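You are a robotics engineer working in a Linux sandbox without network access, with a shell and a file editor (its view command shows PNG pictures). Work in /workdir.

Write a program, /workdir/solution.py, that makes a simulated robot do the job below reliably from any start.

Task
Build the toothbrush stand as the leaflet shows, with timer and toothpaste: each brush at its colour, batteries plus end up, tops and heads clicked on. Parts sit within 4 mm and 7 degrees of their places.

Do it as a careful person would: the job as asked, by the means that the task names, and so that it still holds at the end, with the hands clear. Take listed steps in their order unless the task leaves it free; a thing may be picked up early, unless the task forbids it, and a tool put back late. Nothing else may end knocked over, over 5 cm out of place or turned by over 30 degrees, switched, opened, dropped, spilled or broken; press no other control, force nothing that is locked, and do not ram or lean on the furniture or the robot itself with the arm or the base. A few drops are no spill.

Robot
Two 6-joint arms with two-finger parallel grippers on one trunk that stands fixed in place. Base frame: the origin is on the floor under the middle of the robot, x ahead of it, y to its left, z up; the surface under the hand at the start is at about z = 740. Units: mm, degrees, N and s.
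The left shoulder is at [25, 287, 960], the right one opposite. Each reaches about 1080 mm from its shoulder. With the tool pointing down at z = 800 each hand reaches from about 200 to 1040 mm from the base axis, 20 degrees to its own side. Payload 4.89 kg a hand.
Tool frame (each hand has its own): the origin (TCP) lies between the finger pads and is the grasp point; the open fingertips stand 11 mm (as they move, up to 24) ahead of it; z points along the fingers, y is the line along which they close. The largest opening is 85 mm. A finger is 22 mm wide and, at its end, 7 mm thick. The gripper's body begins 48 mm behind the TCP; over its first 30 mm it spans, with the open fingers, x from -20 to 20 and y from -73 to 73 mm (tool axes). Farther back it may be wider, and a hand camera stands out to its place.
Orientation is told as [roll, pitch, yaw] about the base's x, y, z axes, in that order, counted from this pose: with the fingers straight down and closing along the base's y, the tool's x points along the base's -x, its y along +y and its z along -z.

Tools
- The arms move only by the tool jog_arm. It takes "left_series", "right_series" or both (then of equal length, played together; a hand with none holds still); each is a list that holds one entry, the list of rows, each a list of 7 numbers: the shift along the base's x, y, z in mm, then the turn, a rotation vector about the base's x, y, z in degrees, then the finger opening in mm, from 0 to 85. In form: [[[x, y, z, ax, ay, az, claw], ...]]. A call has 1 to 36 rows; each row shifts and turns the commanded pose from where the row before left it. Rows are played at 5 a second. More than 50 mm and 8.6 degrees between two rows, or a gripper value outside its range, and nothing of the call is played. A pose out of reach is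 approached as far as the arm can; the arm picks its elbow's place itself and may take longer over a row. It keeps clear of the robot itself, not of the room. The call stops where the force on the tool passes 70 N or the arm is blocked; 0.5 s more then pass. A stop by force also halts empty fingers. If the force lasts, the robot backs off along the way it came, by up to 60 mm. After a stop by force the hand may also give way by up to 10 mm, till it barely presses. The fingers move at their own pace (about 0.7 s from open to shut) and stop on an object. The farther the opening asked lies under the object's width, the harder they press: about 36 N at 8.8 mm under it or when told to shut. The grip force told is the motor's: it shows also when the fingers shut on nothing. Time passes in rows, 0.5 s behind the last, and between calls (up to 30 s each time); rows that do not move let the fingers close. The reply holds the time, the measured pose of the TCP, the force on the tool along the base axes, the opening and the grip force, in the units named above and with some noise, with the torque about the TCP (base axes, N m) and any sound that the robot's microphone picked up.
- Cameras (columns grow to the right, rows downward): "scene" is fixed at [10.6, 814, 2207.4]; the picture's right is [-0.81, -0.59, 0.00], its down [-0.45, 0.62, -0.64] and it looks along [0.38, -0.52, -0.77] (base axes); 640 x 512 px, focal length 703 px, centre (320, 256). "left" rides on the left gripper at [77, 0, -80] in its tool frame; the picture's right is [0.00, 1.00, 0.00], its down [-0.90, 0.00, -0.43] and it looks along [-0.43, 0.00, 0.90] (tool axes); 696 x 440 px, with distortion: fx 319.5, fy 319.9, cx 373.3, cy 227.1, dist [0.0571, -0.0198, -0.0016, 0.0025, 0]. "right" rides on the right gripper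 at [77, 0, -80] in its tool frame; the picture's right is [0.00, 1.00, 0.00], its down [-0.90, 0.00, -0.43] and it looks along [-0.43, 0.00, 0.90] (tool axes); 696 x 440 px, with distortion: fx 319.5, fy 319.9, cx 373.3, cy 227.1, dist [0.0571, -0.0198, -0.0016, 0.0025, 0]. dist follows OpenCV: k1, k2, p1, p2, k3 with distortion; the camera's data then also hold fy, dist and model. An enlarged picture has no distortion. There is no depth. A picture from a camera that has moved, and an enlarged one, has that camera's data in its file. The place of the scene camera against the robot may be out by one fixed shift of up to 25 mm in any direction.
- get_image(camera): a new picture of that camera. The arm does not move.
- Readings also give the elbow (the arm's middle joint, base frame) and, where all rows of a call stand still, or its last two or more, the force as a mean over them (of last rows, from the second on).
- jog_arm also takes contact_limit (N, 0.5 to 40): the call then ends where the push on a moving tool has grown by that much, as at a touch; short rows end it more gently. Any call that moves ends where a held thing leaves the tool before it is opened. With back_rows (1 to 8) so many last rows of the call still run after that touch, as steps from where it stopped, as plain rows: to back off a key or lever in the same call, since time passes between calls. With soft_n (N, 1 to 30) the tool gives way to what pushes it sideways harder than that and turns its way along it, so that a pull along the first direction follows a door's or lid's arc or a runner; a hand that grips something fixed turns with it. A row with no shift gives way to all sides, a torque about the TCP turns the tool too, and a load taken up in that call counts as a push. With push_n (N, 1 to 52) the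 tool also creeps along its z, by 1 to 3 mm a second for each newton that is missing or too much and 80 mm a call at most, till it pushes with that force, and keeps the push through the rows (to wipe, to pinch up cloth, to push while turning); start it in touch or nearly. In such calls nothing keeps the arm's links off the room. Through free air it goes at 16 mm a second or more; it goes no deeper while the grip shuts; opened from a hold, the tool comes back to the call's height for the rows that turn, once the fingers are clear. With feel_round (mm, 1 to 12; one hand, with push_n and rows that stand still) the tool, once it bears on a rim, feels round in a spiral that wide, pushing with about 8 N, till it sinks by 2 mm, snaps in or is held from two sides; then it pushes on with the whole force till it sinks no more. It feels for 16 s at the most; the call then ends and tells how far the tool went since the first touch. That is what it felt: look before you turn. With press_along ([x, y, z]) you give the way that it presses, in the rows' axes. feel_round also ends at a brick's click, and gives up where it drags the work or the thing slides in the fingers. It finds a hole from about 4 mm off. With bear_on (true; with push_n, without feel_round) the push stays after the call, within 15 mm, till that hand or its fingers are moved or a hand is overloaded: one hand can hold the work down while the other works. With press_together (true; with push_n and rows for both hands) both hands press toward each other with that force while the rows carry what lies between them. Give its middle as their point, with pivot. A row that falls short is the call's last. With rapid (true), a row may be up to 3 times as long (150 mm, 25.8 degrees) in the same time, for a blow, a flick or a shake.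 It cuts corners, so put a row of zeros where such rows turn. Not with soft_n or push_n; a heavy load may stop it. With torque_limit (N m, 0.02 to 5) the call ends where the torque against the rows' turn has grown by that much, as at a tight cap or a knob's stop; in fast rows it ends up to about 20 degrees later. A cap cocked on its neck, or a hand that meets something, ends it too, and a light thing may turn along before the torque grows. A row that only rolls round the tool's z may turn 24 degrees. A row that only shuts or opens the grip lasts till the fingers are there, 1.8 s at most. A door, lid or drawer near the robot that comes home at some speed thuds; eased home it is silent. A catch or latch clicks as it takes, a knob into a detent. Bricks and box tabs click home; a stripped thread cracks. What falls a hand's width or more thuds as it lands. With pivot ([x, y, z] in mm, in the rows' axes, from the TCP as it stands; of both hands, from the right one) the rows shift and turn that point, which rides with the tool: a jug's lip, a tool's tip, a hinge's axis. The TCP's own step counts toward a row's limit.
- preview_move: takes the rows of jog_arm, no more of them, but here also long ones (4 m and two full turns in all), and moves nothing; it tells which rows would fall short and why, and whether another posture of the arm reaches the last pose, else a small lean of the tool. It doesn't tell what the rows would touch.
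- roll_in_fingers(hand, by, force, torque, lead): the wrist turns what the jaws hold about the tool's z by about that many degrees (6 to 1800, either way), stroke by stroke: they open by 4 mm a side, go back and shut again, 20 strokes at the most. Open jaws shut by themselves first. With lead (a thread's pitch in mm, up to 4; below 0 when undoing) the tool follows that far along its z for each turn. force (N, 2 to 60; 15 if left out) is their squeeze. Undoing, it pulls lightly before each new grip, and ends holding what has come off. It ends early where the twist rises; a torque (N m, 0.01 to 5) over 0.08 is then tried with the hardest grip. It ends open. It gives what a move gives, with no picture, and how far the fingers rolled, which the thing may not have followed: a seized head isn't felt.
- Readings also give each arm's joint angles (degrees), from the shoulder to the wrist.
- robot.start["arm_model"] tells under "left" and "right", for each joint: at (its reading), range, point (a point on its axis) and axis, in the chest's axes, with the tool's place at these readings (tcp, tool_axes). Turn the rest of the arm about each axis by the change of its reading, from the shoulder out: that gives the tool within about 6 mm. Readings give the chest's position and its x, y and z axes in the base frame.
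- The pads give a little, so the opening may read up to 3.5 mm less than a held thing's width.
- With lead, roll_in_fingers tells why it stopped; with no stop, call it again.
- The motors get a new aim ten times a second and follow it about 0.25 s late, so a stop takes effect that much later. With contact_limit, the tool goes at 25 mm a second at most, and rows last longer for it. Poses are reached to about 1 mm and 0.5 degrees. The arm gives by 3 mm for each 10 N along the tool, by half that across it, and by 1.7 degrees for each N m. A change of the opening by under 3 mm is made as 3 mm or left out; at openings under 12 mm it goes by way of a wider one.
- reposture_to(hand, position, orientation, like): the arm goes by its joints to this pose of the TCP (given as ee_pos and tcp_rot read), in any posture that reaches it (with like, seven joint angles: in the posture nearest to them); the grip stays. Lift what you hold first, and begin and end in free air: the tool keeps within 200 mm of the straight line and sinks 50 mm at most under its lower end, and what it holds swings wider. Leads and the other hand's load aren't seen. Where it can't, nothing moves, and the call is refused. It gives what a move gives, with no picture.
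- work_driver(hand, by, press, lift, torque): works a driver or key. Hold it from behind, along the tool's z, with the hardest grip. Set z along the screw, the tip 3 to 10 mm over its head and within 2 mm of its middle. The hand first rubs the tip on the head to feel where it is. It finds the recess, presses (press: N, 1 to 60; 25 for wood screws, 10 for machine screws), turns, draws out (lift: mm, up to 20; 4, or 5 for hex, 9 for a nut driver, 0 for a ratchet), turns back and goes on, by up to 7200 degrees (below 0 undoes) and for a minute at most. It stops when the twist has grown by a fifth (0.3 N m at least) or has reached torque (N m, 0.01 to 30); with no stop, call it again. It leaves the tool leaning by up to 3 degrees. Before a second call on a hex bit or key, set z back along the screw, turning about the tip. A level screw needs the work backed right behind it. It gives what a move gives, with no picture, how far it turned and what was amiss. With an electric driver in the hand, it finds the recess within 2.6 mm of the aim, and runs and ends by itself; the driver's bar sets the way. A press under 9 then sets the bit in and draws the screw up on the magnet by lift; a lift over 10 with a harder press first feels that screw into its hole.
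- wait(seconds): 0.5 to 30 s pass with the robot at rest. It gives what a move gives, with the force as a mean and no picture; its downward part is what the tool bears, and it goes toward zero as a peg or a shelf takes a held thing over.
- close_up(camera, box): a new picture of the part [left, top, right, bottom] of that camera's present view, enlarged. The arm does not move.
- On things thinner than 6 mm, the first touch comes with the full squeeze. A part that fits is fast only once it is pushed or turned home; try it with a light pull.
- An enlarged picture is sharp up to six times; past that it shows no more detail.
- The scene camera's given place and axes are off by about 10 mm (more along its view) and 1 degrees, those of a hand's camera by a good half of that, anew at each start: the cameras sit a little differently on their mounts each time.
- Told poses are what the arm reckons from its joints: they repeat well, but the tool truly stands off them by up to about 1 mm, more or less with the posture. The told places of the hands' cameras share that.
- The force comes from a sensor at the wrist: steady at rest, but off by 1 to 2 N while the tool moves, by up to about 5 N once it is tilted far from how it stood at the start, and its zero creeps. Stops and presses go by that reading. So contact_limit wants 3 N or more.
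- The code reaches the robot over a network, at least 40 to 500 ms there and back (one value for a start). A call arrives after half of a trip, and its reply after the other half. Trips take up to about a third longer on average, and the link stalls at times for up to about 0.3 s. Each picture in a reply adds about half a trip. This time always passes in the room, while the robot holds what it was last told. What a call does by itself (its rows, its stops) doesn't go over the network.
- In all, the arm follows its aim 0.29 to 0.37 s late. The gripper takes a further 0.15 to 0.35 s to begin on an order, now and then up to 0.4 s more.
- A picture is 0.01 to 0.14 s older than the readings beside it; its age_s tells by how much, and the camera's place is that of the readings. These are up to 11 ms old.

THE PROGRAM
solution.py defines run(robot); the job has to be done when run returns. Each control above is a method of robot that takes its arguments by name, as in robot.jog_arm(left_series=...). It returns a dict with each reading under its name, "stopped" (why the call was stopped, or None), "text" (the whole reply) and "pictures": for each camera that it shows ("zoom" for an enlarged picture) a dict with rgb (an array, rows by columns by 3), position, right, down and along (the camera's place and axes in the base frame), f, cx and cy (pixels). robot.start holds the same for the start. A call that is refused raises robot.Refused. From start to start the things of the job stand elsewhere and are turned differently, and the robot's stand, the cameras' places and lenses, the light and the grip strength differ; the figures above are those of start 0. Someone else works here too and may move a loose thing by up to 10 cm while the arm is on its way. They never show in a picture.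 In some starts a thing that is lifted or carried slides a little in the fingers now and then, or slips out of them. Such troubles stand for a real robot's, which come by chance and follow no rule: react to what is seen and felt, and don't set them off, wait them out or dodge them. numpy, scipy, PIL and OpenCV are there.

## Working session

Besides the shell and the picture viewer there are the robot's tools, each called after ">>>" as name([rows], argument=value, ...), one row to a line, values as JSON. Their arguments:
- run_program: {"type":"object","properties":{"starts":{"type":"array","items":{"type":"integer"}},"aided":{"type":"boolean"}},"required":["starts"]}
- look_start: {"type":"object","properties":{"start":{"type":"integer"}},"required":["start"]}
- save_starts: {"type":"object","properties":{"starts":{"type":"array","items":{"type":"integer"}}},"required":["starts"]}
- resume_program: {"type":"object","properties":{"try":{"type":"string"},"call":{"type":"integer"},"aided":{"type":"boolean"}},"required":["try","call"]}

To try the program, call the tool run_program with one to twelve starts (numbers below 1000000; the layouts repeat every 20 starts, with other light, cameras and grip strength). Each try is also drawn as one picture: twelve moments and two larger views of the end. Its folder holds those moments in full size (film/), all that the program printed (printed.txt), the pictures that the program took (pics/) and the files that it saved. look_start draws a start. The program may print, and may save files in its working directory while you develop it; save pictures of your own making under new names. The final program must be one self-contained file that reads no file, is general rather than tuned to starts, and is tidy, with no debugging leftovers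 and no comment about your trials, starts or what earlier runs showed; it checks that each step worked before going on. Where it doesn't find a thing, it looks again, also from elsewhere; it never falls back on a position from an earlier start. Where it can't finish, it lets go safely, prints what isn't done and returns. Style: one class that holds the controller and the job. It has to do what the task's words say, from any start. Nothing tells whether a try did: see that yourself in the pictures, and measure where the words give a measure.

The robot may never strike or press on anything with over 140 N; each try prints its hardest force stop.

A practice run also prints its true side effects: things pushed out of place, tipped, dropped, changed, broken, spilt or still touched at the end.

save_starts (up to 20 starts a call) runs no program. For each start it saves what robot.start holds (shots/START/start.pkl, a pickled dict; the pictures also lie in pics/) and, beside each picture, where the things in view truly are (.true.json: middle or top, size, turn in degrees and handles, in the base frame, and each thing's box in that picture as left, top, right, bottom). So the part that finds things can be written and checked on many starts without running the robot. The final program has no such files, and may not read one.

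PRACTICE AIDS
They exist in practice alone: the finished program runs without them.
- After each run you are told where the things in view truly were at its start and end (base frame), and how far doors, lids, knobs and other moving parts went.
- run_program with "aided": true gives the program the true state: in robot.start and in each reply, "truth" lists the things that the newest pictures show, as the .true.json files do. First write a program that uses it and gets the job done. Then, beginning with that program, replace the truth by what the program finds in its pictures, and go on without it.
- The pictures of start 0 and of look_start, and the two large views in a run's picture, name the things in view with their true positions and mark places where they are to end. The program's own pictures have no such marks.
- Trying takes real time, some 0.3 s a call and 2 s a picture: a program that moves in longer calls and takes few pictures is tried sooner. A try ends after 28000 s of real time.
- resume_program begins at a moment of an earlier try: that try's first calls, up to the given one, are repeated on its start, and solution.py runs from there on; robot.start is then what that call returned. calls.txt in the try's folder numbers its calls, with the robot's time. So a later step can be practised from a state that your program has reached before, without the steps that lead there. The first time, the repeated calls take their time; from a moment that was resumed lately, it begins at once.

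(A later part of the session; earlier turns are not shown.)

```bash
cd /workdir/dev; cat p3_control.py
```

```text
# ---------------------------------------------------------------- the job

class Trouble(Exception):
    """A step did not work out."""


class NoWay(Trouble):
    """The arm cannot get there."""


class DeadEnd(Exception):
    """The job cannot go on."""


class StandBuilder:
    """Builds the stand step by step. One hand works at a time, while the other is parked."""

    def __init__(self, robot):
        self.robot, self.readings = robot, dict(robot.start)
        self.arms = robot.start["arm_model"]
        self.chest = shift(*robot.start["chest position"])
        self.chest[:3, :3] = np.array(robot.start["chest axes"]).T
        self.cameras = {hand: SimpleNamespace(mount=mount_pose(np.zeros(6)), grey=np.full(3, 130.0)) for hand in HANDS}
        self.hand = "right"
        self.command, self.angles, self.opening = self.tool(), tool_angles(self.tool()), OPEN
        self.held, self.grip, self.width, self.clicked = None, None, None, False
        self.table_outline, self.rack, self.unreached = None, None, {hand: [] for hand in HANDS}
        self.fixtures, self.decoys, self.scenery = np.empty((0, 3)), [], []
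        self.stand = new_thing("stand")
        self.liner = new_thing("liner", host=self.stand, seat=shift(z=6))
        barrels = [new_thing("barrel", colour, self.liner, shift(SLOTS[colour], 0, 4)) for colour in COLOURS]
        batteries = [new_thing("battery", "purple", barrel, shift(z=20)) for barrel in barrels]
        tops = [new_thing("top", barrel.colour, barrel, shift(z=50)) for barrel in barrels]
        heads = [new_thing("head", top.colour, top, shift(z=65)) for top in tops]
        extras = [new_thing("timer", "orange", self.stand, shift(-143, 0, 6)),
                  new_thing("paste", "teal", self.stand, shift(143, 0, 6))]
        self.parts = [self.liner, *barrels, *batteries, *tops, *heads, *extras]

    # ------------------------------------------------------------ the working arm

    def use(self, hand):
        """Makes this the working hand, after parking the other."""
        if hand != self.hand:
            self.travel(PARKED[self.hand])
            self.hand = hand
            self.command, self.angles, self.opening = self.tool(), tool_angles(self.tool()), OPEN

    def tool(self):
        pose = shift(*self.readings[f"{self.hand}_ee_pos"])
        pose[:3, :3] = Rotation.from_euler("xyz", self.readings[f"{self.hand}_tcp_rot"], degrees=True).as_matrix()
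        return pose @ TOOL_DOWN

    def height(self):
        return self.tool()[2, 3]

    def gap(self):
        return self.readings[f"{self.hand}_opening"]

    def follow(self, poses, **options):
        """Leads the tool through the poses, a row each; gives why it was stopped, or None."""
        for first in range(0, len(poses), 36):
            path = [self.command, *poses[first:first + 36]]
            rows = [[*map(float, difference(after, before)), float(self.opening)]
                    for before, after in zip(path, path[1:])]
            reply = self.robot.jog_arm(**{f"{self.hand}_series": [rows]}, **options)
            self.command = path[-1]
            self.take_readings(reply)
            if reply["stopped"]:
                return reply["stopped"]
        return None

    def take_readings(self, reply):
        """Notes a reply, and notices a click, a held part that has gone, or a pose that the arm would not go to."""
        self.readings.update(reply)
        self.clicked |= bool(re.search("heard.*(snap|click)", reply["text"]))
        if reply["stopped"]:
            self.command = self.tool()
        if self.held and self.gap() < self.opening + 0.2 * (self.width - self.opening):
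            self.held.pose, self.held = self.tool() @ self.grip, None
            raise Trouble("it slipped out of the fingers")
        if "out of reach" in reply["text"] and np.abs(difference(self.command, self.tool())).max() > 4:
            self.unreached[self.hand].append(self.command)
            self.command = self.tool()
            raise NoWay(f"the {self.hand} arm does not reach there")

    def run_through(self, poses):
        """Moves through free air along the poses and makes sure that the tool has arrived."""
        stopped = self.follow(poses)
        miss = difference(self.tool(), poses[-1])
        if stopped or np.abs(miss).max() > 5:
            self.command = self.tool()
            raise Trouble(f"the {self.hand} arm did not arrive: {stopped or 'out of reach'}")
        self.command = advance(self.command, 0.3 * miss)

    def rise(self, way):
        self.run_through(straight(self.command, shift(z=way) @ self.command))

    def settle(self, goal, tolerance):
        """Goes to a pose exactly; joints stick over short ways, so each new try takes a short run-up."""
        if np.abs(difference(goal, self.tool())).max() > 2:
            self.travel(np.r_[goal[:3, 3], self.angles + wrap(tool_angles(goal) - self.angles)], goal)
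        for _ in range(5):
            miss = difference(goal, self.tool())
            if np.hypot(*miss[:2]) < tolerance and (self.held is not self.liner or abs(miss[5]) < 0.15):
                return
            self.run_through([advance(goal, share * RUN_UP) for share in (0.6, 1, 0.4, 0)])

    def feel_down(self, heights, force):
        """Lowers the tool through these heights, a row each; tells whether it met this force first."""
        poses = [shift(z=z - self.command[2, 3]) @ self.command for z in heights]
        return bool(self.follow(poses, contact_limit=force))

    def set_opening(self, opening):
        self.opening = min(opening, OPEN)
        self.follow([self.command])

    # ------------------------------------------------------------ keeping clear

    def things(self, *left_out):
        """The things whose places are known, but for those left out and the one in the hand."""
        return [thing for thing in [self.stand, *self.parts]
                if thing.pose is not None and all(thing is not other for other in (self.held, *left_out))]

    def obstacles(self, *left_out):
        return np.vstack([self.fixtures, *map(cloud, self.things(*left_out))])

    def arm_at(self, hand, joints):
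        """The joints' points and axes and the tool's pose at these joint readings."""
        arm, pose, points, axes = self.arms[hand], self.chest, [], []
        for point, axis, change in zip(np.array(arm["point"]), np.array(arm["axis"]), joints - arm["at"]):
            points.append(apply(pose, point))
            axes.append(pose[:3, :3] @ axis)
            pose = pose @ shift(*point) @ turn(*axis * change) @ shift(*-point)
        tool = shift(*arm["tcp"])
        tool[:3, :3] = np.array(arm["tool_axes"]).T
        return np.array(points), np.array(axes), pose @ tool

    def arm_fits(self, hand, aim, obstacles):
        """Whether the arm reaches an aim, with its forearm and wrist clear of the table and the obstacles."""
        if any(np.all(np.abs(difference(pose, tool_pose(aim))) < SAME_AIM) for pose in self.unreached[hand]):
            return False
        joints = np.array(self.arms[hand]["at"], float)
        home = self.arm_at(hand, joints)[2]
        start = np.r_[home[:3, 3], tool_angles(home)]
        for share in (0.2, 0.4, 0.6, 0.8, 1, 1, 1, 1):
            points, axes, pose = self.arm_at(hand, joints)
            miss = difference(tool_pose(start + share * (aim - start)), pose)
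            slopes = np.c_[np.radians(np.cross(axes, pose[:3, 3] - points)), axes].T
            joints += np.clip(np.linalg.lstsq(slopes, miss, rcond=1e-4)[0], -60, 60)
        low, high = np.array(self.arms[hand]["range"]).T
        if np.abs(miss).max() > 1 or np.any((low < high) & (np.minimum(joints - low, high - joints) < JOINT_MARGINS)):
            return False
        spots = np.vstack([np.linspace(points[3], points[4], 6), points[5:]])
        gaps = np.linalg.norm(obstacles - spots[:, None], axis=-1).min(1, initial=np.inf)
        return bool(np.all(np.minimum(gaps, spots[:, 2] - TABLE) > ARM_RADII))

    def choose_aim(self, hand, aims, opening, obstacles, sight=None):
        """Of the aims that the arm reaches, the roomiest, with its room; sight is a point to keep in view."""
        rated, boxes = [], hand_boxes(opening)
        for aim in aims:
            pose, near = tool_pose(aim), nearby(obstacles, aim[:3])
            room = min(box_gap(boxes, apply(inverse(pose), near)), underside(pose, boxes[6:]) - TABLE, ROOMY)
            view = 0 if sight is None else line_gap(sight, apply(pose, CAMERA_PLACE), near[near[:, 2] > sight[2]])
            for yaw in (wrap(aim[3]), wrap(aim[3]) - np.copysign(360, wrap(aim[3]))):
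                rated.append((room + 0.1 * min(view, 30) - 0.004 * abs(yaw), room, np.r_[aim[:3], yaw, aim[4]]))
        for _, room, aim in sorted(rated, key=lambda entry: -entry[0]):
            above = np.r_[aim[:2], max(aim[2] + 40, TABLE + 200), aim[3:]]
            if room > 0 and self.arm_fits(hand, aim, obstacles) and self.arm_fits(hand, above, obstacles):
                return room, aim
        return 0.0, None

    def clear_heights(self, aims, margin):
        """For each aim, the lowest height at which the hand and its load keep this margin to everything."""
        bodies, obstacles = [(np.eye(4), hand_boxes(self.opening))], self.obstacles()
        if self.held:
            bodies = [(np.eye(4), hand_boxes(self.width)), (self.grip, bounds(self.held))]
        return np.array([aim[2] + max(lift_to_clear(tool_pose(aim) @ offset, boxes, obstacles, margin)
                                      for offset, boxes in bodies) for aim in aims])

    def has_room(self, aim, margin):
        return self.clear_heights([aim], margin)[0] < aim[2]

    def lowered(self, way):
        """A way that climbs only where it has to, and ends no lower than before."""
        heights = self.clear_heights(way, CLEARANCE)
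        heights[-1] = max(heights[-1], way[-1, 2])
        along = np.r_[0, np.cumsum(np.linalg.norm(np.diff(way, axis=0) * [1, 1, 0, 2, 2], axis=1))]
        heights = (heights - 1.5 * np.maximum(np.abs(along - along[:, None]) - 20, 0)).max(1)
        return np.c_[way[:, :2], heights, way[:, 3:]]

    def hazard(self, way):
        """How much harm a fall of the load could do on a way: more from high up, and near the table's edge."""
        drops = np.maximum(way[1:, 2] - TABLE - np.linalg.norm(self.grip[:3, 3]), 0) + 20
        edges = np.clip([depth_within(self.table_outline, aim) for aim in way[1:]], 20, 300)
        return np.sum(np.linalg.norm(np.diff(way[:, :3], axis=0), axis=1) * drops / edges)

    def ways_to(self, aim):
        """Clear ways to an aim, as rows of aims, the best first.

        A load is offered low bends; then come ever higher lines, and last detours that draw the arm in.
        """
        start = np.r_[self.command[:3, 3], self.angles]
        count = int((np.abs(aim - start) / [15, 15, np.inf, 8, 8]).max()) + 2
        way, phase = np.linspace(start, aim, count), np.linspace(0, np.pi, count)[:, None]
        if self.held and count > 3:
            aside = np.array([start[1] - aim[1], aim[0] - start[0], 0, 0, 0])
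            bends = [way + aside * (bow * np.sin(phase) + skew * np.sin(2 * phase))
                     for bow, skew in grid(np.linspace(-0.36, 0.36, 7), [-0.15, 0, 0.15])]
            yield from sorted(map(self.lowered, bends), key=self.hazard)
        heights = self.clear_heights(way, CLEARANCE if count > 3 else 4.0)
        for floor in np.arange(heights[heights > way[:, 2]].max(initial=way[:, 2].min()), 1200.0, 15.0):
            yield np.c_[way[:, :2], np.maximum(way[:, 2], floor), way[:, 3:]]
        way, phase = np.linspace(start, aim, count + 24), np.linspace(0, np.pi, count + 24)[:, None]
        inward = np.r_[unit(apply(self.chest, self.arms[self.hand]["point"][0])[:2] - way[:, :2].mean(0)), 0, 0, 0]
        for depth in (50, 100, 180, -80):
            yield self.lowered(way + depth * inward * np.minimum(2 * np.sin(phase), 1))

    def travel(self, aim, end=None):
        """Rises as far as need be, crosses over, and sinks to the aim, or to an exact pose near it."""
        obstacles = self.obstacles()
        way = next((way for way in self.ways_to(aim)
                    if all(self.arm_fits(self.hand, step, obstacles) for step in way[:0:-4])), None)
        if way is None:
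            self.unreached[self.hand].append(tool_pose(aim))
            raise NoWay(f"the {self.hand} arm has no clear way")
        steps = np.diff(way, axis=0)
        rows = np.r_[0, np.cumsum(np.maximum(np.linalg.norm(steps[:, :3], axis=1) / (CARRY_SHIFT if self.held else ROW_SHIFT),
                                             np.linalg.norm(steps[:, 3:], axis=1) / ROW_TURN) + 1e-6)]
        poses = straight(self.command, tool_pose(way[0]))
        poses += map(tool_pose, interp1d(rows / rows[-1], way, axis=0)(eased(rows[-1])))
        poses += straight(poses[-1], tool_pose(aim) if end is None else end)
        try:
            self.run_through(poses)
        finally:
            reached = way[np.argmin(np.linalg.norm(way[:, :2] - self.tool()[:2, 3], axis=1)
                                    + np.abs(wrap(way[:, 3] - tool_angles(self.tool())[0]))), 3:]
            self.angles = reached + wrap(tool_angles(self.tool()) - reached)

    # ------------------------------------------------------------ looking

    def look(self, points=None):
        """A picture from the hand at rest; given points, a close-up around them."""
        self.take_readings(self.robot.wait(seconds=0.5))
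        lens, camera = self.robot.start["pictures"][self.hand], self.cameras[self.hand]
        size = np.array(lens["rgb"].shape[1::-1], float)
        box = np.r_[0, 0, size]
        if points is not None:
            pixels = project(make_view(lens, self.tool(), OPEN, camera), points)
            half = size / 2 * np.clip((np.ptp(pixels, axis=0) / size).max() + 0.12, 0.25, 1.0)
            centre = np.clip((pixels.min(0) + pixels.max(0)) / 2, half, size - half)
            box = np.r_[centre - half, centre + half]
        picture = self.robot.close_up(camera=self.hand, box=box.tolist())["pictures"]["zoom"]
        return make_view(picture, self.tool(), self.gap(), camera)

    def look_at(self, point, distance, angles, points=None):
        """A list with a picture of a point from the roomiest of these yaws and tilts; empty if none will do."""
        aims = [np.r_[point - apply(tool_pose([0, 0, 0, *pair]), CAMERA_PLACE + distance * CAMERA_AXES[:, 2]), pair]
                for pair in angles]
        self.opening = self.opening if self.held else OPEN
        aim = self.choose_aim(self.hand, [aim for aim in aims if self.has_room(aim, 12)], OPEN, self.obstacles())[1]
        if aim is None:
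            return []
        try:
            self.travel(aim)
        except NoWay:
            return []
        return [self.look(points)]

    def look_around(self, place, distance, points=None):
        """Pictures of a place from up to three sides."""
        if not self.held:
            self.use(self.hands_for(place)[0])
        sides = [[(0, -25), (45, -25), (-45, -25)], [(-70, 0), (-100, 0), (-40, 0), (110, -50)],
                 [(70, 0), (100, 0), (40, 0), (-110, -50)]]
        return [view for angles in sides
                for view in self.look_at(place, distance, angles, points)
                or self.look_at(place, distance + 100, angles, points)]

    def scan(self, offset):
        """Pictures of the whole table from high up."""
        views = []
        for hand in HANDS:
            self.use(hand)
            self.opening = OPEN
            for x, y in SURVEY[hand]:
                self.travel(np.array([x + offset, y + offset, TABLE + 325, 0.0, -10.0]))
                views.append(self.look())
        return views

    def calibrate_camera(self, far_views):
        """Measures how the hand's camera sits on its mount, by pictures of the stand from several sides."""
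        far_views = [view for view in far_views if view.camera is self.cameras[self.hand]]
        for turned in (0, 15, -15):
            views = [view for along, distance, yaw, tilt in CALIBRATION
                     for view in self.look_at(apply(self.stand.pose, [along, 0, 26]), distance,
                                              [(yaw + turned, tilt + more) for more in (0, 20, -20, 40)])]
            score, pose = search_stand(views[-2:])
            if score > 0.5:
                self.stand.pose = pose
                if calibrate(views + far_views, self.stand) > 0.6:
                    return
            far_views = []
        raise Trouble(f"the {self.hand} camera could not be calibrated on the stand")
```

```bash
cd /workdir/dev; cat p4_job.py
```

```text
    # ------------------------------------------------------------ finding things

    def survey(self):
        """Finds the stand, calibrates both cameras on it, and then finds everything else."""
        for offset in SCAN_OFFSETS:
            views = self.scan(offset)
            for camera in self.cameras.values():
                camera.grey = table_grey([view for view in views if view.camera is camera])
            score, self.stand.pose = search_stand(views)
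            if score > 0.6:
                break
        else:
            raise DeadEnd("the stand was not found")
        self.map_room(views)
        self.calibrate_camera(views)
        close_views = self.look_at_rack(views)
        self.use("left")
        self.calibrate_camera(views)
        self.map_room(views)
        self.search(views + close_views, self.parts, tumbled=False)
        if all(part.pose is not None for part in self.parts):
            self.scenery = views
        with contextlib.suppress(DeadEnd):
            for part in self.parts:
                if part.pose is None:
                    self.seek(part)

    def map_room(self, views):
        """Finds the table's outline and what must be left alone: the leaflet, the boards and the book."""
        self.table_outline = search_table(views)
        foot = search_leaflet(views, [self.stand, moved(self.liner, search_liner(views)[1])])[1]
        leaflet = apply(foot, grid(np.linspace(0, 300, 21), np.linspace(-220, 220, 31)) @ LEAFLET_AXES)
        boards, books = (search_patches(views, colour, self.table_outline) for colour in ("wood", "red"))
        self.rack = search_rack(views, self.table_outline, None)
        self.fixtures = np.vstack([leaflet, *boards, *books, apply(self.rack, RACK)])
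        margin = grid([-12, 12], [-12, 12], [-18, 4])
        self.decoys = [leaflet] + [(book[:, None] + margin).reshape(-1, 3) for book in books]

    def look_at_rack(self, views):
        """Close pictures of the heads, whose colours are too small to tell from high up."""
        self.rack = search_rack(views, self.table_outline, self.rack)
        self.fixtures = np.vstack([self.fixtures, apply(self.rack, RACK)])
        square, centre = wrap(2 * (bearing(self.rack[:3, 0]) + 90)) / 2, apply(self.rack, [0, 0, 25])
        extent = apply(self.rack, grid([-85, 85], [-20, 20], [0, 75]))
        self.use(self.hands_for(centre)[0])
        return [view for side in (-20, 20)
                for view in self.look_at(centre, 265, [(square + side, 10), (square + side / 2, 0)], extent)]

    def hands_for(self, place):
        """Both hands, the one on that side first."""
        return HANDS if place[1] > self.stand.pose[1, 3] - 60 else HANDS[::-1]

    def search(self, views, wanted, tumbled=True):
        """Looks for these parts in the pictures, once all that known things explain is taken out."""
        erase(views, COLOURS, apply(self.stand.pose, grid([-92, 92], [-42, -22], [5, 26])))
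        for decoy in self.decoys:
            erase(views, HUES, decoy)
        for part in wanted:
            part.pose = None
        for thing in self.things():
            explain(views, thing)
        for part in wanted:
            score, pose = search_liner(views) if part is self.liner else search_part(
                views, part, self.things(), rest_poses(part.kind, tumbled), self.table_outline, self.scenery, tumbled)
            if score > FOUND:
                part.pose = pose
                explain(views, part)

    def seek(self, part):
        """Looks for a part that is not where it was: around that place first, then over the whole table."""
        if part.pose is not None:
            place = np.r_[middle(part)[:2], TABLE + 20]
            views = self.look_around(place, 340, place + circle(0, 150)[:, :3])
            views += self.look_at_rack(views) if part.kind == "head" else []
            doubted = {index: other.pose for index, other in enumerate(self.parts)
                       if other is not part and other is not self.liner and not other.fitted
                       and other.pose is not None and np.linalg.norm(middle(other) - place) < 180
                       and judge(views, moved(other, other.pose), self.things(other, part)) < FOUND}
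            self.search(views, [other for index, other in enumerate(self.parts) if other is part or index in doubted])
            for index, pose in doubted.items():
                if self.parts[index].pose is None:
                    self.parts[index].pose = pose
        for offset in SCAN_OFFSETS:
            if part.pose is None:
                views = self.scan(offset)
                views += self.look_at_rack(views) if part.kind == "head" else []
                self.search(views, [other for other in self.parts if other.pose is None])
        if part.pose is None:
            raise DeadEnd(f"{name(part)} was not found")

    def seek_stand(self):
        """Finds the stand anew, and moves with it what has been fitted."""
        views = self.look_around(middle(self.stand), 400)
        score, pose = search_stand(views)
        stand = moved(self.stand, pose)
        if score > 0.5 and fit_edges(views, stand, [3, 3, 0.5, 0.01, 0.01, 1.5], others=self.things(self.stand)) > 0.4:
            change = stand.pose @ inverse(self.stand.pose)
            for thing in [self.stand, *(part for part in self.parts if part.fitted)]:
                thing.pose = change @ thing.pose

    def confirm(self, part):
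        """Measures a standing part from close above, and makes sure that it is still about where it was."""
        view, seen = self.look(cloud(part)), moved(part, part.pose)
        spread = [2.5, 2.5, 0.01, 0.01, 0.01, 0.01 if part.model.is_round else 6]
        for reach in (5.0, 2.0):
            share = fit_edges([view], seen, spread, others=self.things(part), reach=reach)
        if share < 0.45:
            raise Trouble("it is not where it was seen")
        part.pose = seen.pose

    # ------------------------------------------------------------ picking up

    def take(self, part):
        """Gets a part into a hand, upright and held from above; one that takes a tilted hand is first stood nearer."""
        for _ in range(4):
            if lean(part.pose) > 12:
                self.stand_up(part)
                continue
            hand, aim, opening = self.plan_grasp(part)
            self.use(hand)
            self.opening = opening
            self.travel(np.r_[aim[:2], max(TABLE + 155, aim[2] + 70), aim[3:]])
            self.confirm(part)
            hand, aim, opening = self.plan_grasp(part)
            self.use(hand)
            self.grasp(part, aim, opening, part.model.height - part.handling.tips + 8 + 0.2 * abs(aim[4]))
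            if not aim[4]:
                return
            self.set_down(True)
        raise Trouble("it could not be taken from above")

    def plan_grasp(self, part):
        """The hand, aim and opening that take a standing part, if possible from above and so that it can be fitted."""
        handling, obstacles, plans = part.handling, self.obstacles(part), []
        facing = bearing(part.pose[:3, 0]) + (90 if part.kind == "head" else 0)
        choices = [range(0, 360, 15)] if part.model.is_round else [[facing], [facing + 180]]
        pads = [0, 0, fingertip(handling.width) - 10]
        for (higher, tilt), hand, margin in itertools.product(GRASPS, self.hands_for(middle(part)), MARGINS):
            if (higher or tilt) and plans:
                break
            place = apply(part.pose, [0, 0, handling.tips + higher + 10])
            for yaws in choices:
                aims = [np.r_[place - apply(tool_pose([0, 0, 0, yaw, tilt]), pads), yaw, tilt] for yaw in yaws]
                room, aim = self.choose_aim(hand, aims, handling.width + margin, obstacles, middle(part))
                if room > 0.5:
                    merit, there = min(room, 4), self.plan_fit(hand, part, inverse(tool_pose(aim)) @ part.pose)
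                    if there is not None:
                        high = all(self.arm_fits(hand, np.r_[end[:2], CRUISE, end[3:]], obstacles) for end in (aim, there))
                        merit += 6 + 2 * high - 0.001 * abs(there[3] - aim[3])
                    plans.append((merit, hand, aim, handling.width + margin))
            if any(plan[0] > 11 for plan in plans):
                break
        if not plans:
            raise Trouble("there is no room to take it")
        return max(plans, key=lambda plan: plan[0])[1:]

    def grasp(self, part, aim, opening, above):
        """Sinks the last way to the aim with care, shuts the fingers and makes sure of the part's width."""
        self.opening = opening
        self.travel(aim + [0, 0, above, 0, 0])
        self.settle(tool_pose(aim + [0, 0, above, 0, 0]), 0.7)
        view = self.look(cloud(part))
        if fit_edges([view], moved(part, part.pose), [1, 1, 0.5, 0.5, 0.5, 1], others=self.things(part)) < 0.35:
            raise Trouble("it is no longer there")
        if self.feel_down(stairs(aim[2] + above, aim[2], 5.0), 2 * TOUCH):
            raise Trouble("the fingers met something")
        width = width_between(part, tool_pose(aim))
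        self.set_opening(max(0.0, width - part.handling.bite))
        if abs(self.gap() - width) > 3.5:
            message = f"the fingers closed to {self.gap():.0f} mm"
            self.set_opening(opening)
            raise Trouble(message)
        self.held, self.width, self.grip = part, self.gap(), inverse(self.tool()) @ part.pose

    def release(self, margin):
        """Opens the fingers and lifts them clear of the part."""
        part, self.held = self.held, None
        part.pose = self.tool() @ self.grip
        self.set_opening(self.width + margin)
        self.rise(cloud(part)[:, 2].max() + fingertip(self.opening) + 25 - self.height())

    def stand_up(self, part):
        """Takes a toppled part with the hand tilted one way and sets it on its foot with the hand tilted the other.

        Where there is no room for that, it only lays the part down in the open.
        """
        views = self.look_around(middle(part), 240, cloud(part))
        if measure_lying(views, part, self.things(part)) < FOUND:
            raise Trouble("it is not where it was seen")
        for hand, upright in itertools.product(self.hands_for(middle(part)), (True, False)):
            for aim, opening in self.pinches(hand, part, upright, self.obstacles(part)):
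                if self.plan_set_down(hand, part, inverse(tool_pose(aim)) @ part.pose, upright) is not None:
                    self.use(hand)
                    self.grasp(part, aim, opening, 30.0)
                    self.set_down(upright)
                    return
        raise Trouble("there is no room to take it")

    def pinches(self, hand, part, upright, obstacles):
        """Aims and openings with room to pinch a toppled part; if upright, those that allow to stand it up."""
        heading, length = bearing(part.pose[:3, 2]), part.model.height
        ways = [(22, 0, heading + (0 if tilt < 0 else 180), tilt) for tilt in (-45, 45, 35)]
        if not upright:
            ways = [(along, 0, heading + side, tilt) for tilt in (0, -20, -40)
                    for along in (22, length / 2, 10, 0.7 * length) for side in (0, 180)]
            ways += [(length / 2, aside, heading + side, 0) for aside in (0, 7, -7) for side in (90, -90) if length < 60]
        for margin, (along, aside, yaw, tilt) in itertools.product(MARGINS[:2 - upright], ways):
            spot = apply(part.pose, [0, 0, along]) - [0, 0, part.model.rows[0, 1] - 2.5]
            spot[2] = max(spot[2], TABLE + 2.5)
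            width = part.handling.width
            for _ in range(2):
                corner = [11 * np.sign(tilt) + aside, 0, fingertip(width)]
                aim = np.r_[spot - apply(tool_pose([0, 0, 0, yaw, tilt]), corner), yaw, tilt]
                width = width_between(part, tool_pose(aim))
            standing = inverse(part.pose) @ tool_pose(aim)
            if width + margin < OPEN and (not upright or underside(standing, hand_boxes(width + margin)[6:]) > 8):
                room, aim = self.choose_aim(hand, [aim], width + margin, obstacles)
                if room > (5 if upright else 1):
                    yield aim, width + margin

    def plan_set_down(self, hand, part, grip, upright):
        """The aim that stands or lays a part, held with this grip, on a free spot, or None.

        A toppled part stays near its place. An upright one is put where any hand and grip can go on with it:
        halfway to its goal and turned across it.
        """
        obstacles, last, yaws = self.obstacles(part), middle(part), np.arange(0, 360, 30)
        rest = turn(y=-lean(part.pose)) @ turn(z=-bearing(part.pose[:3, 2])) @ shift(*-part.pose[:3, 3]) @ part.pose
        if not upright:
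            rest = shift(z=part.model.rows[0, 1]) @ turn(y=90 + DROOPS.get(part.kind, 0)) @ rest
        elif lean(part.pose) < 12:
            last = (last + self.goal(part)[:3, 3]) / 2
            yaws = np.array([-120, -90, -60, 60, 90, 120]) + bearing(self.stand.pose[:3, 0]) - bearing(rest[:3, 0])
        spots = [np.r_[last[:2] + step, TABLE] for step in grid(*[np.arange(-300.0, 301, 25)] * 2)]
        spots = np.array([spot for spot in spots if depth_within(self.table_outline, spot) > 70])
        space = np.array([np.linalg.norm(obstacles[:, :2] - spot[:2], axis=1).min() for spot in spots])
        wanted = part.model.rows[:, 1].max() + (60 if upright else 120)
        merit = np.minimum(space, wanted) - 0.15 * np.linalg.norm(spots - last, axis=1)
        for spot in spots[np.argsort(-merit)[:45:3]]:
            rests = [moved(part, shift(*spot) @ turn(z=yaw) @ rest) for yaw in yaws]
            poses = [trial.pose @ inverse(grip) for trial in rests if box_free(trial, obstacles)
                     and (upright or any(self.pinches(hand, trial, True, obstacles)))]
            room, aim = self.choose_aim(hand, [np.r_[pose[:3, 3], tool_angles(pose)] for pose in poses],
                                        width_between(part, part.pose @ inverse(grip)) + MARGINS[0], obstacles)
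            if room > 8:
                return aim
        return None

    def set_down(self, upright):
        """Stands or lays the held part on a free spot of the table and lets go."""
        part = self.held
        part.pose = self.tool() @ self.grip
        aim = self.plan_set_down(self.hand, part, self.grip, upright)
        if aim is None:
            raise Trouble("there is no room to set it down")
        self.travel(aim + [0, 0, 50 if upright else 25, 0, 0])
        if upright and self.measure_grip(self.look(apply(self.tool() @ self.grip, part.model.cloud))):
            pose = self.tool() @ self.grip
            self.settle(self.tool_for(shift(*pose[:2, 3], TABLE + 10) @ turn(z=bearing(pose[:3, 0]))), 3.0)
        self.feel_down(stairs(self.height(), aim[2] - 15, 1.5), TOUCH)
        self.release(MARGINS[0])
        if upright:
            part.pose = shift(*part.pose[:2, 3], TABLE) @ turn(z=bearing(part.pose[:3, 0]))

    # ------------------------------------------------------------ fitting

    def goal(self, part):
        """Where a part belongs, upright, by where its host was last seen."""
        entry = apply(part.host.pose @ part.seat, [0, 0, part.handling.depth])
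        return shift(*entry) @ shift(z=-part.handling.depth) @ turn(z=bearing(self.stand.pose[:3, 0]))

    def tool_for(self, goal):
        """The tool's pose, as near as may be to its present one, that holds the part at a goal."""
        return max((goal @ turn(z=spin) @ inverse(self.grip) for spin in spins(self.held, 1)),
                   key=lambda pose: np.sum(pose[:3, :3] * self.tool()[:3, :3]))

    def plan_fit(self, hand, part, grip):
        """The roomiest aim at which a hand with this grip can let go of a part in its place, or None."""
        handling, goal = part.handling, self.goal(part)
        poses = [shift(z=handling.drop) @ goal @ turn(z=spin) @ inverse(grip) for spin in spins(part, 15)]
        return self.choose_aim(hand, [np.r_[pose[:3, 3], tool_angles(pose)] for pose in poses], handling.width + 10,
                               self.obstacles(part, part.host), apply(goal, [0, 0, handling.depth + 5]))[1]

    def measure_grip(self, view):
        """Measures how the held part sits in the fingers, where it may have slid; tells whether it is seen."""
        part, tool, results = self.held, self.tool(), []
        spin, expected, pads = 0.01 if part.model.is_round else 1.0, tool @ self.grip, tool @ shift(z=12)
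        for slide in (0, 2, 5, 8, 12, 16):
            seen = moved(part, shift(z=-slide) @ expected)
            spread = [2, 1, 2.5, 0.15, 3, spin] if slide else [1.5, 1, 0.5, 0.15, 1, spin]
            share = fit_edges([view], seen, spread, pads, reach=4.0 if slide else 3.0)
            colours = 0.0 if part is self.liner else likeness([view], seen)[0]
            results.append((share + 0.5 * colours - (0.05 + 0.003 * slide) * bool(slide), share, seen.pose))
        _, share, pose = max(results, key=lambda result: result[0])
        if lean(pose @ inverse(expected)) < 2:
            pose = advance(expected, difference(pose, expected) * [1, 1, 1, 0, 0, 1])
        if share > 0.4:
            self.grip = inverse(tool) @ pose
        return share > 0.4

    def measure_both(self, part):
        """Holds the part over its place, and measures it and its host in one picture."""
        handling, host = part.handling, part.host
        aim = self.plan_fit(self.hand, part, self.grip)
        if aim is None:
            raise NoWay("the hand cannot get to its place with this grip")
        hovers = [aim + [0, 0, handling.depth - handling.drop + 30 + 0.5 * handling.tips, 0, 0]]
        if part is self.liner:
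            hovers = [np.r_[apply(tool_pose(aim), [0, side * (70 + up / 4), -38 - up]), aim[3:]]
                      for up in (0, 40, 80, 120) for side in (1, -1)]
        self.travel(next((hover for hover in hovers if self.has_room(hover, 8)), hovers[-1]))
        entry = apply(self.goal(part), circle(handling.depth, 24)[:, :3])
        below_fingers = apply(self.tool() @ self.grip, part.model.cloud[part.model.cloud[:, 2] < handling.tips])
        view = self.look(None if host is self.stand else np.vstack([entry, below_fingers]))
        if not self.measure_grip(view):
            raise Trouble("it is not seen in the fingers")
        if part.colour in COLOURS and has_other_colour(view, moved(part, self.tool() @ self.grip)):
            raise Trouble("the part in the fingers has another colour")
        seen = moved(host, host.pose)
        spread = [1.5, 1.5, 0.01, 0.01, 0.01, 0.01] if host.model.is_round else [1.5, 1.5, 0.3, 0.01, 0.01, 0.7]
        if fit_edges([view], seen, spread, others=[moved(part, self.tool() @ self.grip), *self.things(host)]) < 0.45:
            self.seek_stand()
            raise Trouble("its place is not where it was seen")
        host.pose = seen.pose

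    def insert(self, part):
        """Lowers the held part into its place by touch, and pushes on where it is tight or has to click."""
        handling, seated = part.handling, self.tool_for(self.goal(part))
        rim, end = seated[2, 3] + handling.depth, seated[2, 3] + handling.drop
        self.settle(shift(z=handling.depth + 5) @ seated, 0.4)
        self.clicked = False
        self.feel_down(stairs(rim + 5, rim - 4, 1.0) + stairs(rim - 4, end + 6, 1.5 if handling.clicks else 5.0)
                       + stairs(end + 6, end - (0 if handling.drop else 3), 1.5), 2 * TOUCH)
        if self.height() > seated[2, 3] + handling.tight:
            raise Trouble("it met the rim")
        if handling.clicks:
            self.feel_down(stairs(self.height(), end - 25, 2.0), FIRM)
        elif self.height() > end + 2.5:
            self.feel_down(stairs(self.height(), end - 10, 1.0), 3 * TOUCH)
        reached = self.height()
        if reached > self.command[2, 3] + 4:
            self.follow(straight(self.command, self.tool()))
        if reached > end + 3.5 and not self.clicked:
            raise Trouble("it did not go in")

    def press_home(self, part):
        """Feels with the fingertips how deep a part sits, and presses it if it is too high or has to click."""
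        opening, level = (6.0, 65.0) if part.kind == "top" else (0.0, part.model.height)
        place = apply(self.goal(part), [0, 0, level + fingertip(opening)])
        aim = self.choose_aim(self.hand, [np.r_[place, self.angles[0] + yaw, 0.0] for yaw in range(0, 360, 30)],
                              opening, self.obstacles(part, part.host))[1]
        if aim is None:
            raise Trouble("there is no room to press it home")
        self.opening = opening
        self.settle(tool_pose(aim + [0, 0, 25, 0, 0]), 1.0)
        touched = self.feel_down(stairs(place[2] + 25, place[2] + 10, 4.0) + stairs(place[2] + 10, place[2] - 6, 1.5), TOUCH)
        if touched and (part.handling.clicks or self.height() > place[2] + 2):
            self.follow([self.command] * 12, push_n=50)
        miss = self.height() - place[2]
        self.follow(straight(self.command, shift(z=55) @ self.command))
        self.command = self.tool()
        if not touched or abs(miss) > 3.5:
            raise Trouble("it does not sit in its place")

    def is_in_place(self, views, part):
        """Whether the pictures show a part in its place; if so, its pose is measured there."""
        seen = moved(part, self.goal(part))
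        spread = [1, 1, 0.01, 0.01, 0.01, 0.01 if part.model.is_round else 2]
        share = fit_edges(views, seen, spread, others=self.things(part))
        miss = difference(seen.pose, self.goal(part))
        if share < 0.45 or np.linalg.norm(miss[:3]) > 3.5 or abs(miss[5]) > 6:
            return False
        part.pose = seen.pose
        return True

    def fit(self, part):
        """Puts the held part in its place, lets go, and checks that it is there."""
        self.measure_both(part)
        self.insert(part)
        self.release(10.0)
        if part.handling.drop or (part.handling.clicks and not self.clicked):
            self.press_home(part)
        if not self.is_in_place([self.look(None if part is self.liner else cloud(part))], part):
            raise Trouble("it is not seen in its place")

    def has_landed_in_place(self, part):
        """Whether a part that got away near its place is in that place after all; it is then pressed home."""
        placed = moved(part, self.goal(part))
        if part.pose is None or np.linalg.norm((middle(part) - middle(placed))[:2]) > 30:
            return False
        if not self.is_in_place(self.look_around(middle(placed), 300, cloud(placed)), part):
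            return False
        if part.handling.drop or part.handling.clicks:
            self.press_home(part)
        return True

    # ------------------------------------------------------------ the whole job

    def place(self, part):
        """Brings a part to its place, trying anew after each trouble."""
        tries_in_hand, self.unreached = 0, {hand: [] for hand in HANDS}
        for attempt in range(ATTEMPTS):
            try:
                if self.held and (tries_in_hand >= 2 or lean(self.grip) < 160):
                    self.set_down(lean(self.tool() @ self.grip) < 45)
                if not self.held:
                    if attempt and self.has_landed_in_place(part):
                        break
                    if attempt or part.pose is None:
                        self.seek(part)
                    tries_in_hand = 0
                    self.take(part)
                tries_in_hand += 1
                self.fit(part)
                break
            except Trouble as trouble:
                print(f"{name(part)}: {trouble}")
                tries_in_hand += isinstance(trouble, NoWay)
                self.back_off()
        else:
            raise DeadEnd(f"{name(part)} could not be fitted")
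        part.fitted = True

    def back_off(self):
        """Lifts the hand away from whatever stopped it."""
        with contextlib.suppress(Trouble):
            self.command = self.tool()
            self.rise(min(50.0, max(0.0, TABLE + 280 - self.height())))

    def inspect(self):
        """Looks at the finished stand; marks as not fitted what is not seen in its place."""
        whole = np.vstack([cloud(part) for part in self.parts])
        views = self.look_around(whole.mean(0), 380, whole)
        for part in self.parts:
            if part.kind in ("head", "timer", "paste") and not self.is_in_place(views, part):
                part.fitted = self.has_landed_in_place(part)

    def let_go(self):
        """Puts down what is still held and takes the hand out of the way."""
        with contextlib.suppress(Trouble, self.robot.Refused):
            if self.held:
                self.set_down(lean(self.tool() @ self.grip) < 45)
        with contextlib.suppress(Trouble, self.robot.Refused):
            self.travel(PARKED[self.hand])

    def build(self):
        try:
            if self.table_outline is None:
                self.survey()
            for _ in range(2):
                for part in self.parts:
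                    if not part.fitted:
                        self.place(part)
                self.inspect()
                if all(part.fitted for part in self.parts):
                    break
        except (Trouble, DeadEnd, self.robot.Refused) as trouble:
            print(f"Stopped: {trouble}")
        self.let_go()
        missing = [name(part) for part in self.parts if not part.fitted]
        print(f"Not done: {', '.join(missing)}" if missing else "The stand is complete.")


def run(robot):
    StandBuilder(robot).build()
```

```bash
cd /workdir/dev; cat hooks.py mk.py; cat /tmp/t31.py; cat ../brief.sh ../last.sh
```

```text
# ================= dev hooks (not part of the final program)
import pickle as _pk, time as _tm, base64 as _b64, traceback as _tb, zlib as _zl
np.set_printoptions(precision=2, suppress=True, linewidth=220)
_S = SimpleNamespace(b=None, n=0, calls=0, quiet=False)
_OPT = dict(save_views=True, stop_after=None, state=None, verbose=True)
class _Robot:
    def __init__(s, r): s.r = r; s.start = r.start; s.Refused = r.Refused; s.truth = r.start.get('truth')
    def __getattr__(s, name):
        def call(**kw):
            r = getattr(s.r, name)(**kw); _S.calls += 1
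            if r.get('truth'): s.truth = r['truth']
            if name == 'jog_arm' and _OPT['verbose']:
                h = 'left' if 'left_series' in kw else 'right'; rows = np.array(kw[h + '_series'][0])
                opts = {k: v for k, v in kw.items() if not k.endswith('series')}
                known = ('left_', 'right_', 'chest', 'clock', 'left joints', 'right joints', 'stops so far', 'stopped', 'truth')
                extra = ' | '.join(l for l in r['text'].split('\n') if l.strip() and not l.startswith(known))[:200]
                if opts or r['stopped'] or extra or not rows[:, :6].any() or _OPT['verbose'] > 1:
                    print(f"   #{_S.calls} t{r['clock']} {h[0]} n{len(rows)} d{rows[:, :3].sum(0)} {opts or ''} -> {r[h+'_ee_pos']} {r[h+'_tcp_rot']} F{r[h+'_force']} o{r[h+'_opening']}/{r[h+'_gripper_force']}", extra, (r['stopped'] or '')[:95])
            return r
        return call
def _dump(v): return dict(rgb=v.rgb, f=v.focal, cx=v.centre[0] + .5, cy=v.centre[1] + .5, tcp=v.tool[:3, 3], R=v.tool[:3, :3], opening=v.opening, hand=[h for h in HANDS if _S.b.cameras[h] is v.camera][0])
def _bare(t): return dict(kind=t.kind, colour=t.colour, pose=None if t.pose is None else t.pose.copy())
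_fit = fit_edges
def fit_edges(views, thing, spread, pivot=None, others=(), reach=3.0):
    before = _bare(thing); share = _fit(views, thing, spread, pivot, others, reach)
    import sys; who = sys._getframe(1).f_code.co_name
    if who == 'calibrate' or who in ('judge', 'measure_lying') or (who == 'measure_grip' and spread[2] > 1) or (who == 'confirm' and reach > 2) or not views: return share
    v = views[0]; im = np.ascontiguousarray(v.rgb[..., ::-1]).copy()
    for q in project(v, outline(v, thing, others)[0]): cv2.circle(im, tuple(np.round(q * 16).astype(int)), 9, (255, 0, 255), -1, cv2.LINE_AA, 4)
    tag = f"f{_S.n:03d}_{who}_{thing.kind}_{thing.colour}"; _S.n += 1
    cv2.imwrite(tag + '.jpg', im, [1, 92])
    if _OPT['save_views']: _pk.dump(dict(view=_dump(v), mount=v.camera.mount, grey=v.camera.grey, before=before, after=_bare(thing), spread=spread, pivot=pivot, others=[_bare(o) for o in others], reach=reach), open(tag + '.pkl', 'wb'))
    d = difference(thing.pose, before['pose']); tr = ''
    cand = [t for t in _S.b.robot.truth or [] if thing.kind in t['name'] and (thing.colour not in COLOURS or thing.colour in t['name'])]
    if cand:
        t = min(cand, key=lambda t: np.linalg.norm(middle(thing) - t['centre'])); tr = f"vs truth {middle(thing) - t['centre']} yaw {bearing(thing.pose[:3,0]):.1f}/{t['yaw']} tilt {lean(thing.pose):.1f}/{t['tilt']}"
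    print(f"  {tag} share {share:.2f} moved {d} at {thing.pose[:3,3]} {tr}")
    return share
_jb = measure_lying
def measure_lying(views, part, others):
    before = _bare(part); score = _jb(views, part, others)
    if _OPT['save_views']: _pk.dump(dict(views=[_dump(v) for v in views], state=_state(_S.b), before=before, index=[p is part for p in _S.b.parts].index(True), truth=_S.b.robot.truth), open(f'both_{_S.calls}.pkl', 'wb'))
    print('  both ways', len(views), 'score %.2f' % score, 'flipped' if part.pose[:3, 2] @ before['pose'][:3, 2] < 0 else '', [round(end_mark(v, part), 2) for v in views]); return score
_cal = calibrate
def calibrate(views, stand):
    q = _cal(views, stand); m = difference(views[0].camera.mount, mount_pose(np.zeros(6)))
    print('  calibrate', len(views), 'q %.2f' % q, 'mount', m, 'stand', stand.pose[:3, 3], '%.2f' % bearing(stand.pose[:3, 0])); return q
def _state(b, full=False):
    return dict(cams={h: vars(c) for h, c in b.cameras.items()}, things=[(t.pose, t.fitted) for t in [b.stand, *b.parts]],
                rest={k: v for k, v in vars(b).items() if k not in ('robot', 'readings', 'arms', 'chest', 'cameras', 'stand', 'liner', 'parts', 'held', 'scenery')}, scenery=[_dump(v) for v in b.scenery] if full else [],
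                held=[t is b.held for t in b.parts], arms=b.arms, chest=b.chest, pics={h: b.robot.start['pictures'][h] | dict(rgb=np.zeros((440, 696, 0))) for h in HANDS}, calls=_S.calls, n=_S.n, readings={k: v for k, v in b.readings.items() if k.startswith(HANDS + ('chest', 'clock'))})
def _wrap(name, pre=None, post=None):
    f = getattr(StandBuilder, name)
    def g(s, *a, **k):
        if pre: pre(s, *a, **k)
        r = f(s, *a, **k)
        if post: post(s, r, *a, **k)
        return r
    setattr(StandBuilder, name, g)
def _pre_take(s, part):
    if _OPT['stop_after'] is not None and [p is part for p in s.parts].index(True) > _OPT['stop_after']: raise SystemExit
    print(f"== take {part.kind} {part.colour} call {_S.calls} t {s.readings['clock']} wall {_tm.time() - _S.t0:.0f}")
    _pk.dump(_state(s), open(f'state_{_S.calls}.pkl', 'wb'))
def _pre_search(s, views, wanted, *a, **k):
    if _OPT['save_views']: _pk.dump(dict(views=[_dump(v) for v in views], state=_state(s, True), wanted=[[p is w for p in s.parts].index(True) for w in wanted], truth=s.robot.start.get('truth'), now=s.robot.truth), open(f'search_{_S.calls}.pkl', 'wb'))
def _post_search(s, r, views, wanted, *a, **k):
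    print('  found', '; '.join(f"{p.kind[:4]} {(p.colour or '')[:3]} " + ('NONE' if p.pose is None else f"{middle(p)[0]:.0f},{middle(p)[1]:.0f}" + ('L' if lean(p.pose) > 20 else '')) for p in wanted))
def _post_grip(s, r, view):
    print('  grip', r, apply(s.grip, [0, 0, 0]), 'axis', s.grip[:3, 2] * 57.3, 'x', s.grip[:3, 0] * 57.3, 'colour %.2f' % (likeness([view], moved(s.held, s.tool() @ s.grip), np.zeros((1, 3)))[0] if s.held.colour else 0))
def _post_insert(s, r, part): print('  INSERT', part.kind, part.colour, 'left %.1f' % (s.height() - s.tool_for(s.goal(part))[2, 3] - part.handling.drop), s.clicked)
_wrap('insert', None, _post_insert)
_wrap('measure_grip', None, _post_grip); _wrap('take', _pre_take); _wrap('search', _pre_search, _post_search)
_place = StandBuilder.place
def _place2(s, part):
    if _OPT.get('only') and [p is part for p in s.parts].index(True) not in _OPT['only']: return True
    return _place(s, part)
StandBuilder.place = _place2
_inspect = StandBuilder.inspect
def _inspect2(s):
    if _OPT.get('only'): raise SystemExit
    _inspect(s)
StandBuilder.inspect = _inspect2
_init = StandBuilder.__init__
def _init2(s, robot):
    st = _OPT['state'] and _pk.loads(_zl.decompress(_b64.b64decode(_OPT['state'])))
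    if st: robot.start = {**st['readings'], **robot.start, 'arm_model': st['arms'], 'pictures': {h: p | dict(rgb=np.zeros((440, 696, 3), np.uint8)) for h, p in st['pics'].items()}}
    _init(s, robot); _S.b = s
    if st:
        for h in HANDS: vars(s.cameras[h]).update(st['cams'][h])
        for t, (pose, fitted) in zip([s.stand, *s.parts], st['things']): t.pose, t.fitted = pose, fitted
        vars(s).update(st['rest']); s.held = next((t for t, h in zip(s.parts, st['held']) if h), None); _S.calls, _S.n = st['calls'], st['n']
StandBuilder.__init__ = _init2
_run = run
def run(robot):
    _S.t0 = _tm.time()
    try: _run(_Robot(robot))
    except SystemExit: print('stopped early')
    except Exception: _tb.print_exc(file=__import__('sys').stdout)
    print('wall', round(_tm.time() - _S.t0), '\n' * 3 + ' ' * 2500)
#!/usr/bin/env python
"""mk.py [final] [stop=N] [state=file] [verbose=N] [views=0]"""
import sys,os,base64,zlib
H=os.path.dirname(os.path.abspath(__file__))
s=''.join(open(f'{H}/{p}.py').read() for p in ('p1_models','p2_vision','p3_control','p4_job'))
if 'final' not in sys.argv:
    s+=open(H+'/hooks.py').read()
    for a in sys.argv[1:]:
        k,v=a.split('=')
        if k=='stop': s+=f"_OPT['stop_after']={v}\n"
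        if k=='verbose': s+=f"_OPT['verbose']={v}\n"
        if k=='views': s+=f"_OPT['save_views']={v}\n"
        if k=='state': s+=f"_OPT['state']={base64.b64encode(zlib.compress(open(v,'rb').read()))!r}\n"
        if k=='only': s+=f"_OPT['only']=[{v}]\n"
        if k=='add': s+=open(v).read()
open(H+'/../solution.py','w').write(s); compile(s,'solution.py','exec')
import os
os.environ['OMP_NUM_THREADS']=os.environ['OPENBLAS_NUM_THREADS']='1'
exec(open('/tmp/h.py').read())
kind=sys.argv[1]; rows=[]
for d in sorted(glob.glob('/workdir/runs/02[89]_*')+glob.glob('/workdir/runs/03[2-7]_*')):
    txt=open(d+'/printed.txt').read()
    for f in sorted(glob.glob(d+f'/f*_measure_grip_{kind}_*.pkl')):
        x=lf(f); T=x.view.tool
        if lean(T)<170 or lean(x.before.pose)>10: continue
        r=[]; spin=0.01 if x.before.model.is_round else 1
        for sp in ([1.5,1,.5,.15,1,spin],[1.5,1,1.5,.15,1,spin],[2,1,2.5,.15,3,spin]):
            t=moved(x.before,x.before.pose); q=fit_edges([x.view],t,sp,x.pivot,reach=4.0); D=difference(inverse(T)@t.pose,inverse(T)@x.before.pose); r+=[q,D[0],D[2],D[4]]
        tag=os.path.basename(f)[:-4]; l=[l for l in txt.split('\n') if tag in l][0]
        tr=[np.nan]*3
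        if 'vs truth' in l:
            v=np.array(l.split('vs truth [')[1].split(']')[0].split(),float); true_mid=middle(x.after)-v; e=T[:3,:3].T@(true_mid-middle(x.before)); tr=[e[0],e[2],float(l.split('/')[-1])]
            if np.abs(e).max()>30: tr=[np.nan]*3
        rows.append((d[-12:]+' '+tag[:4]+tag[-6:],np.array(r+tr)))
pickle.dump(rows,open(f'/tmp/g_{kind}.pkl','wb'))
R=np.array([r for _,r in rows]); med=np.nanmedian(R,0); mad=1.48*np.nanmedian(np.abs(R-med),0); print(len(R),'cols: (share dx dz tilt) x3, true dx dz tilt'); print('med',med); print('mad',mad)
for n,r in rows:
    if abs(r[6]-med[6])>.9 or abs(r[13])>1.2 or r[14]>1: print(n,r)
#!/bin/bash
# troubles of runs, with the line of the take they belong to
for d in "$@"; do echo "### $d"; grep -v '^ *$' $d/printed.txt | grep -v '^   #' | grep -v '^  grip' | grep -v '^  f[0-9]' | grep -v '^  calibrate' | awk '/^== take/{t=$0; next} /INSERT/{ins=ins " " substr($2,1,2) $5; next} /found line/{if ($0 ~ /NONE/) print; next} {if(t!=""){print t; t=""} print}  END{print "INS" ins}' | cut -c1-${W:-200}; done
#!/bin/bash
d=${1:-$(ls -d /workdir/runs/* | tail -1)}; echo $d
grep -v '^ *$' $d/printed.txt | sed -e 's/stopped in row \([0-9]*\) ([a-z]* hand): the force on the tool changed by as much.*/TOUCH row \1/' -e "s/{'contact_limit': \([0-9.]*\)}/cl\1/" -e 's/  */ /g' | cut -c1-${W:-200}
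```

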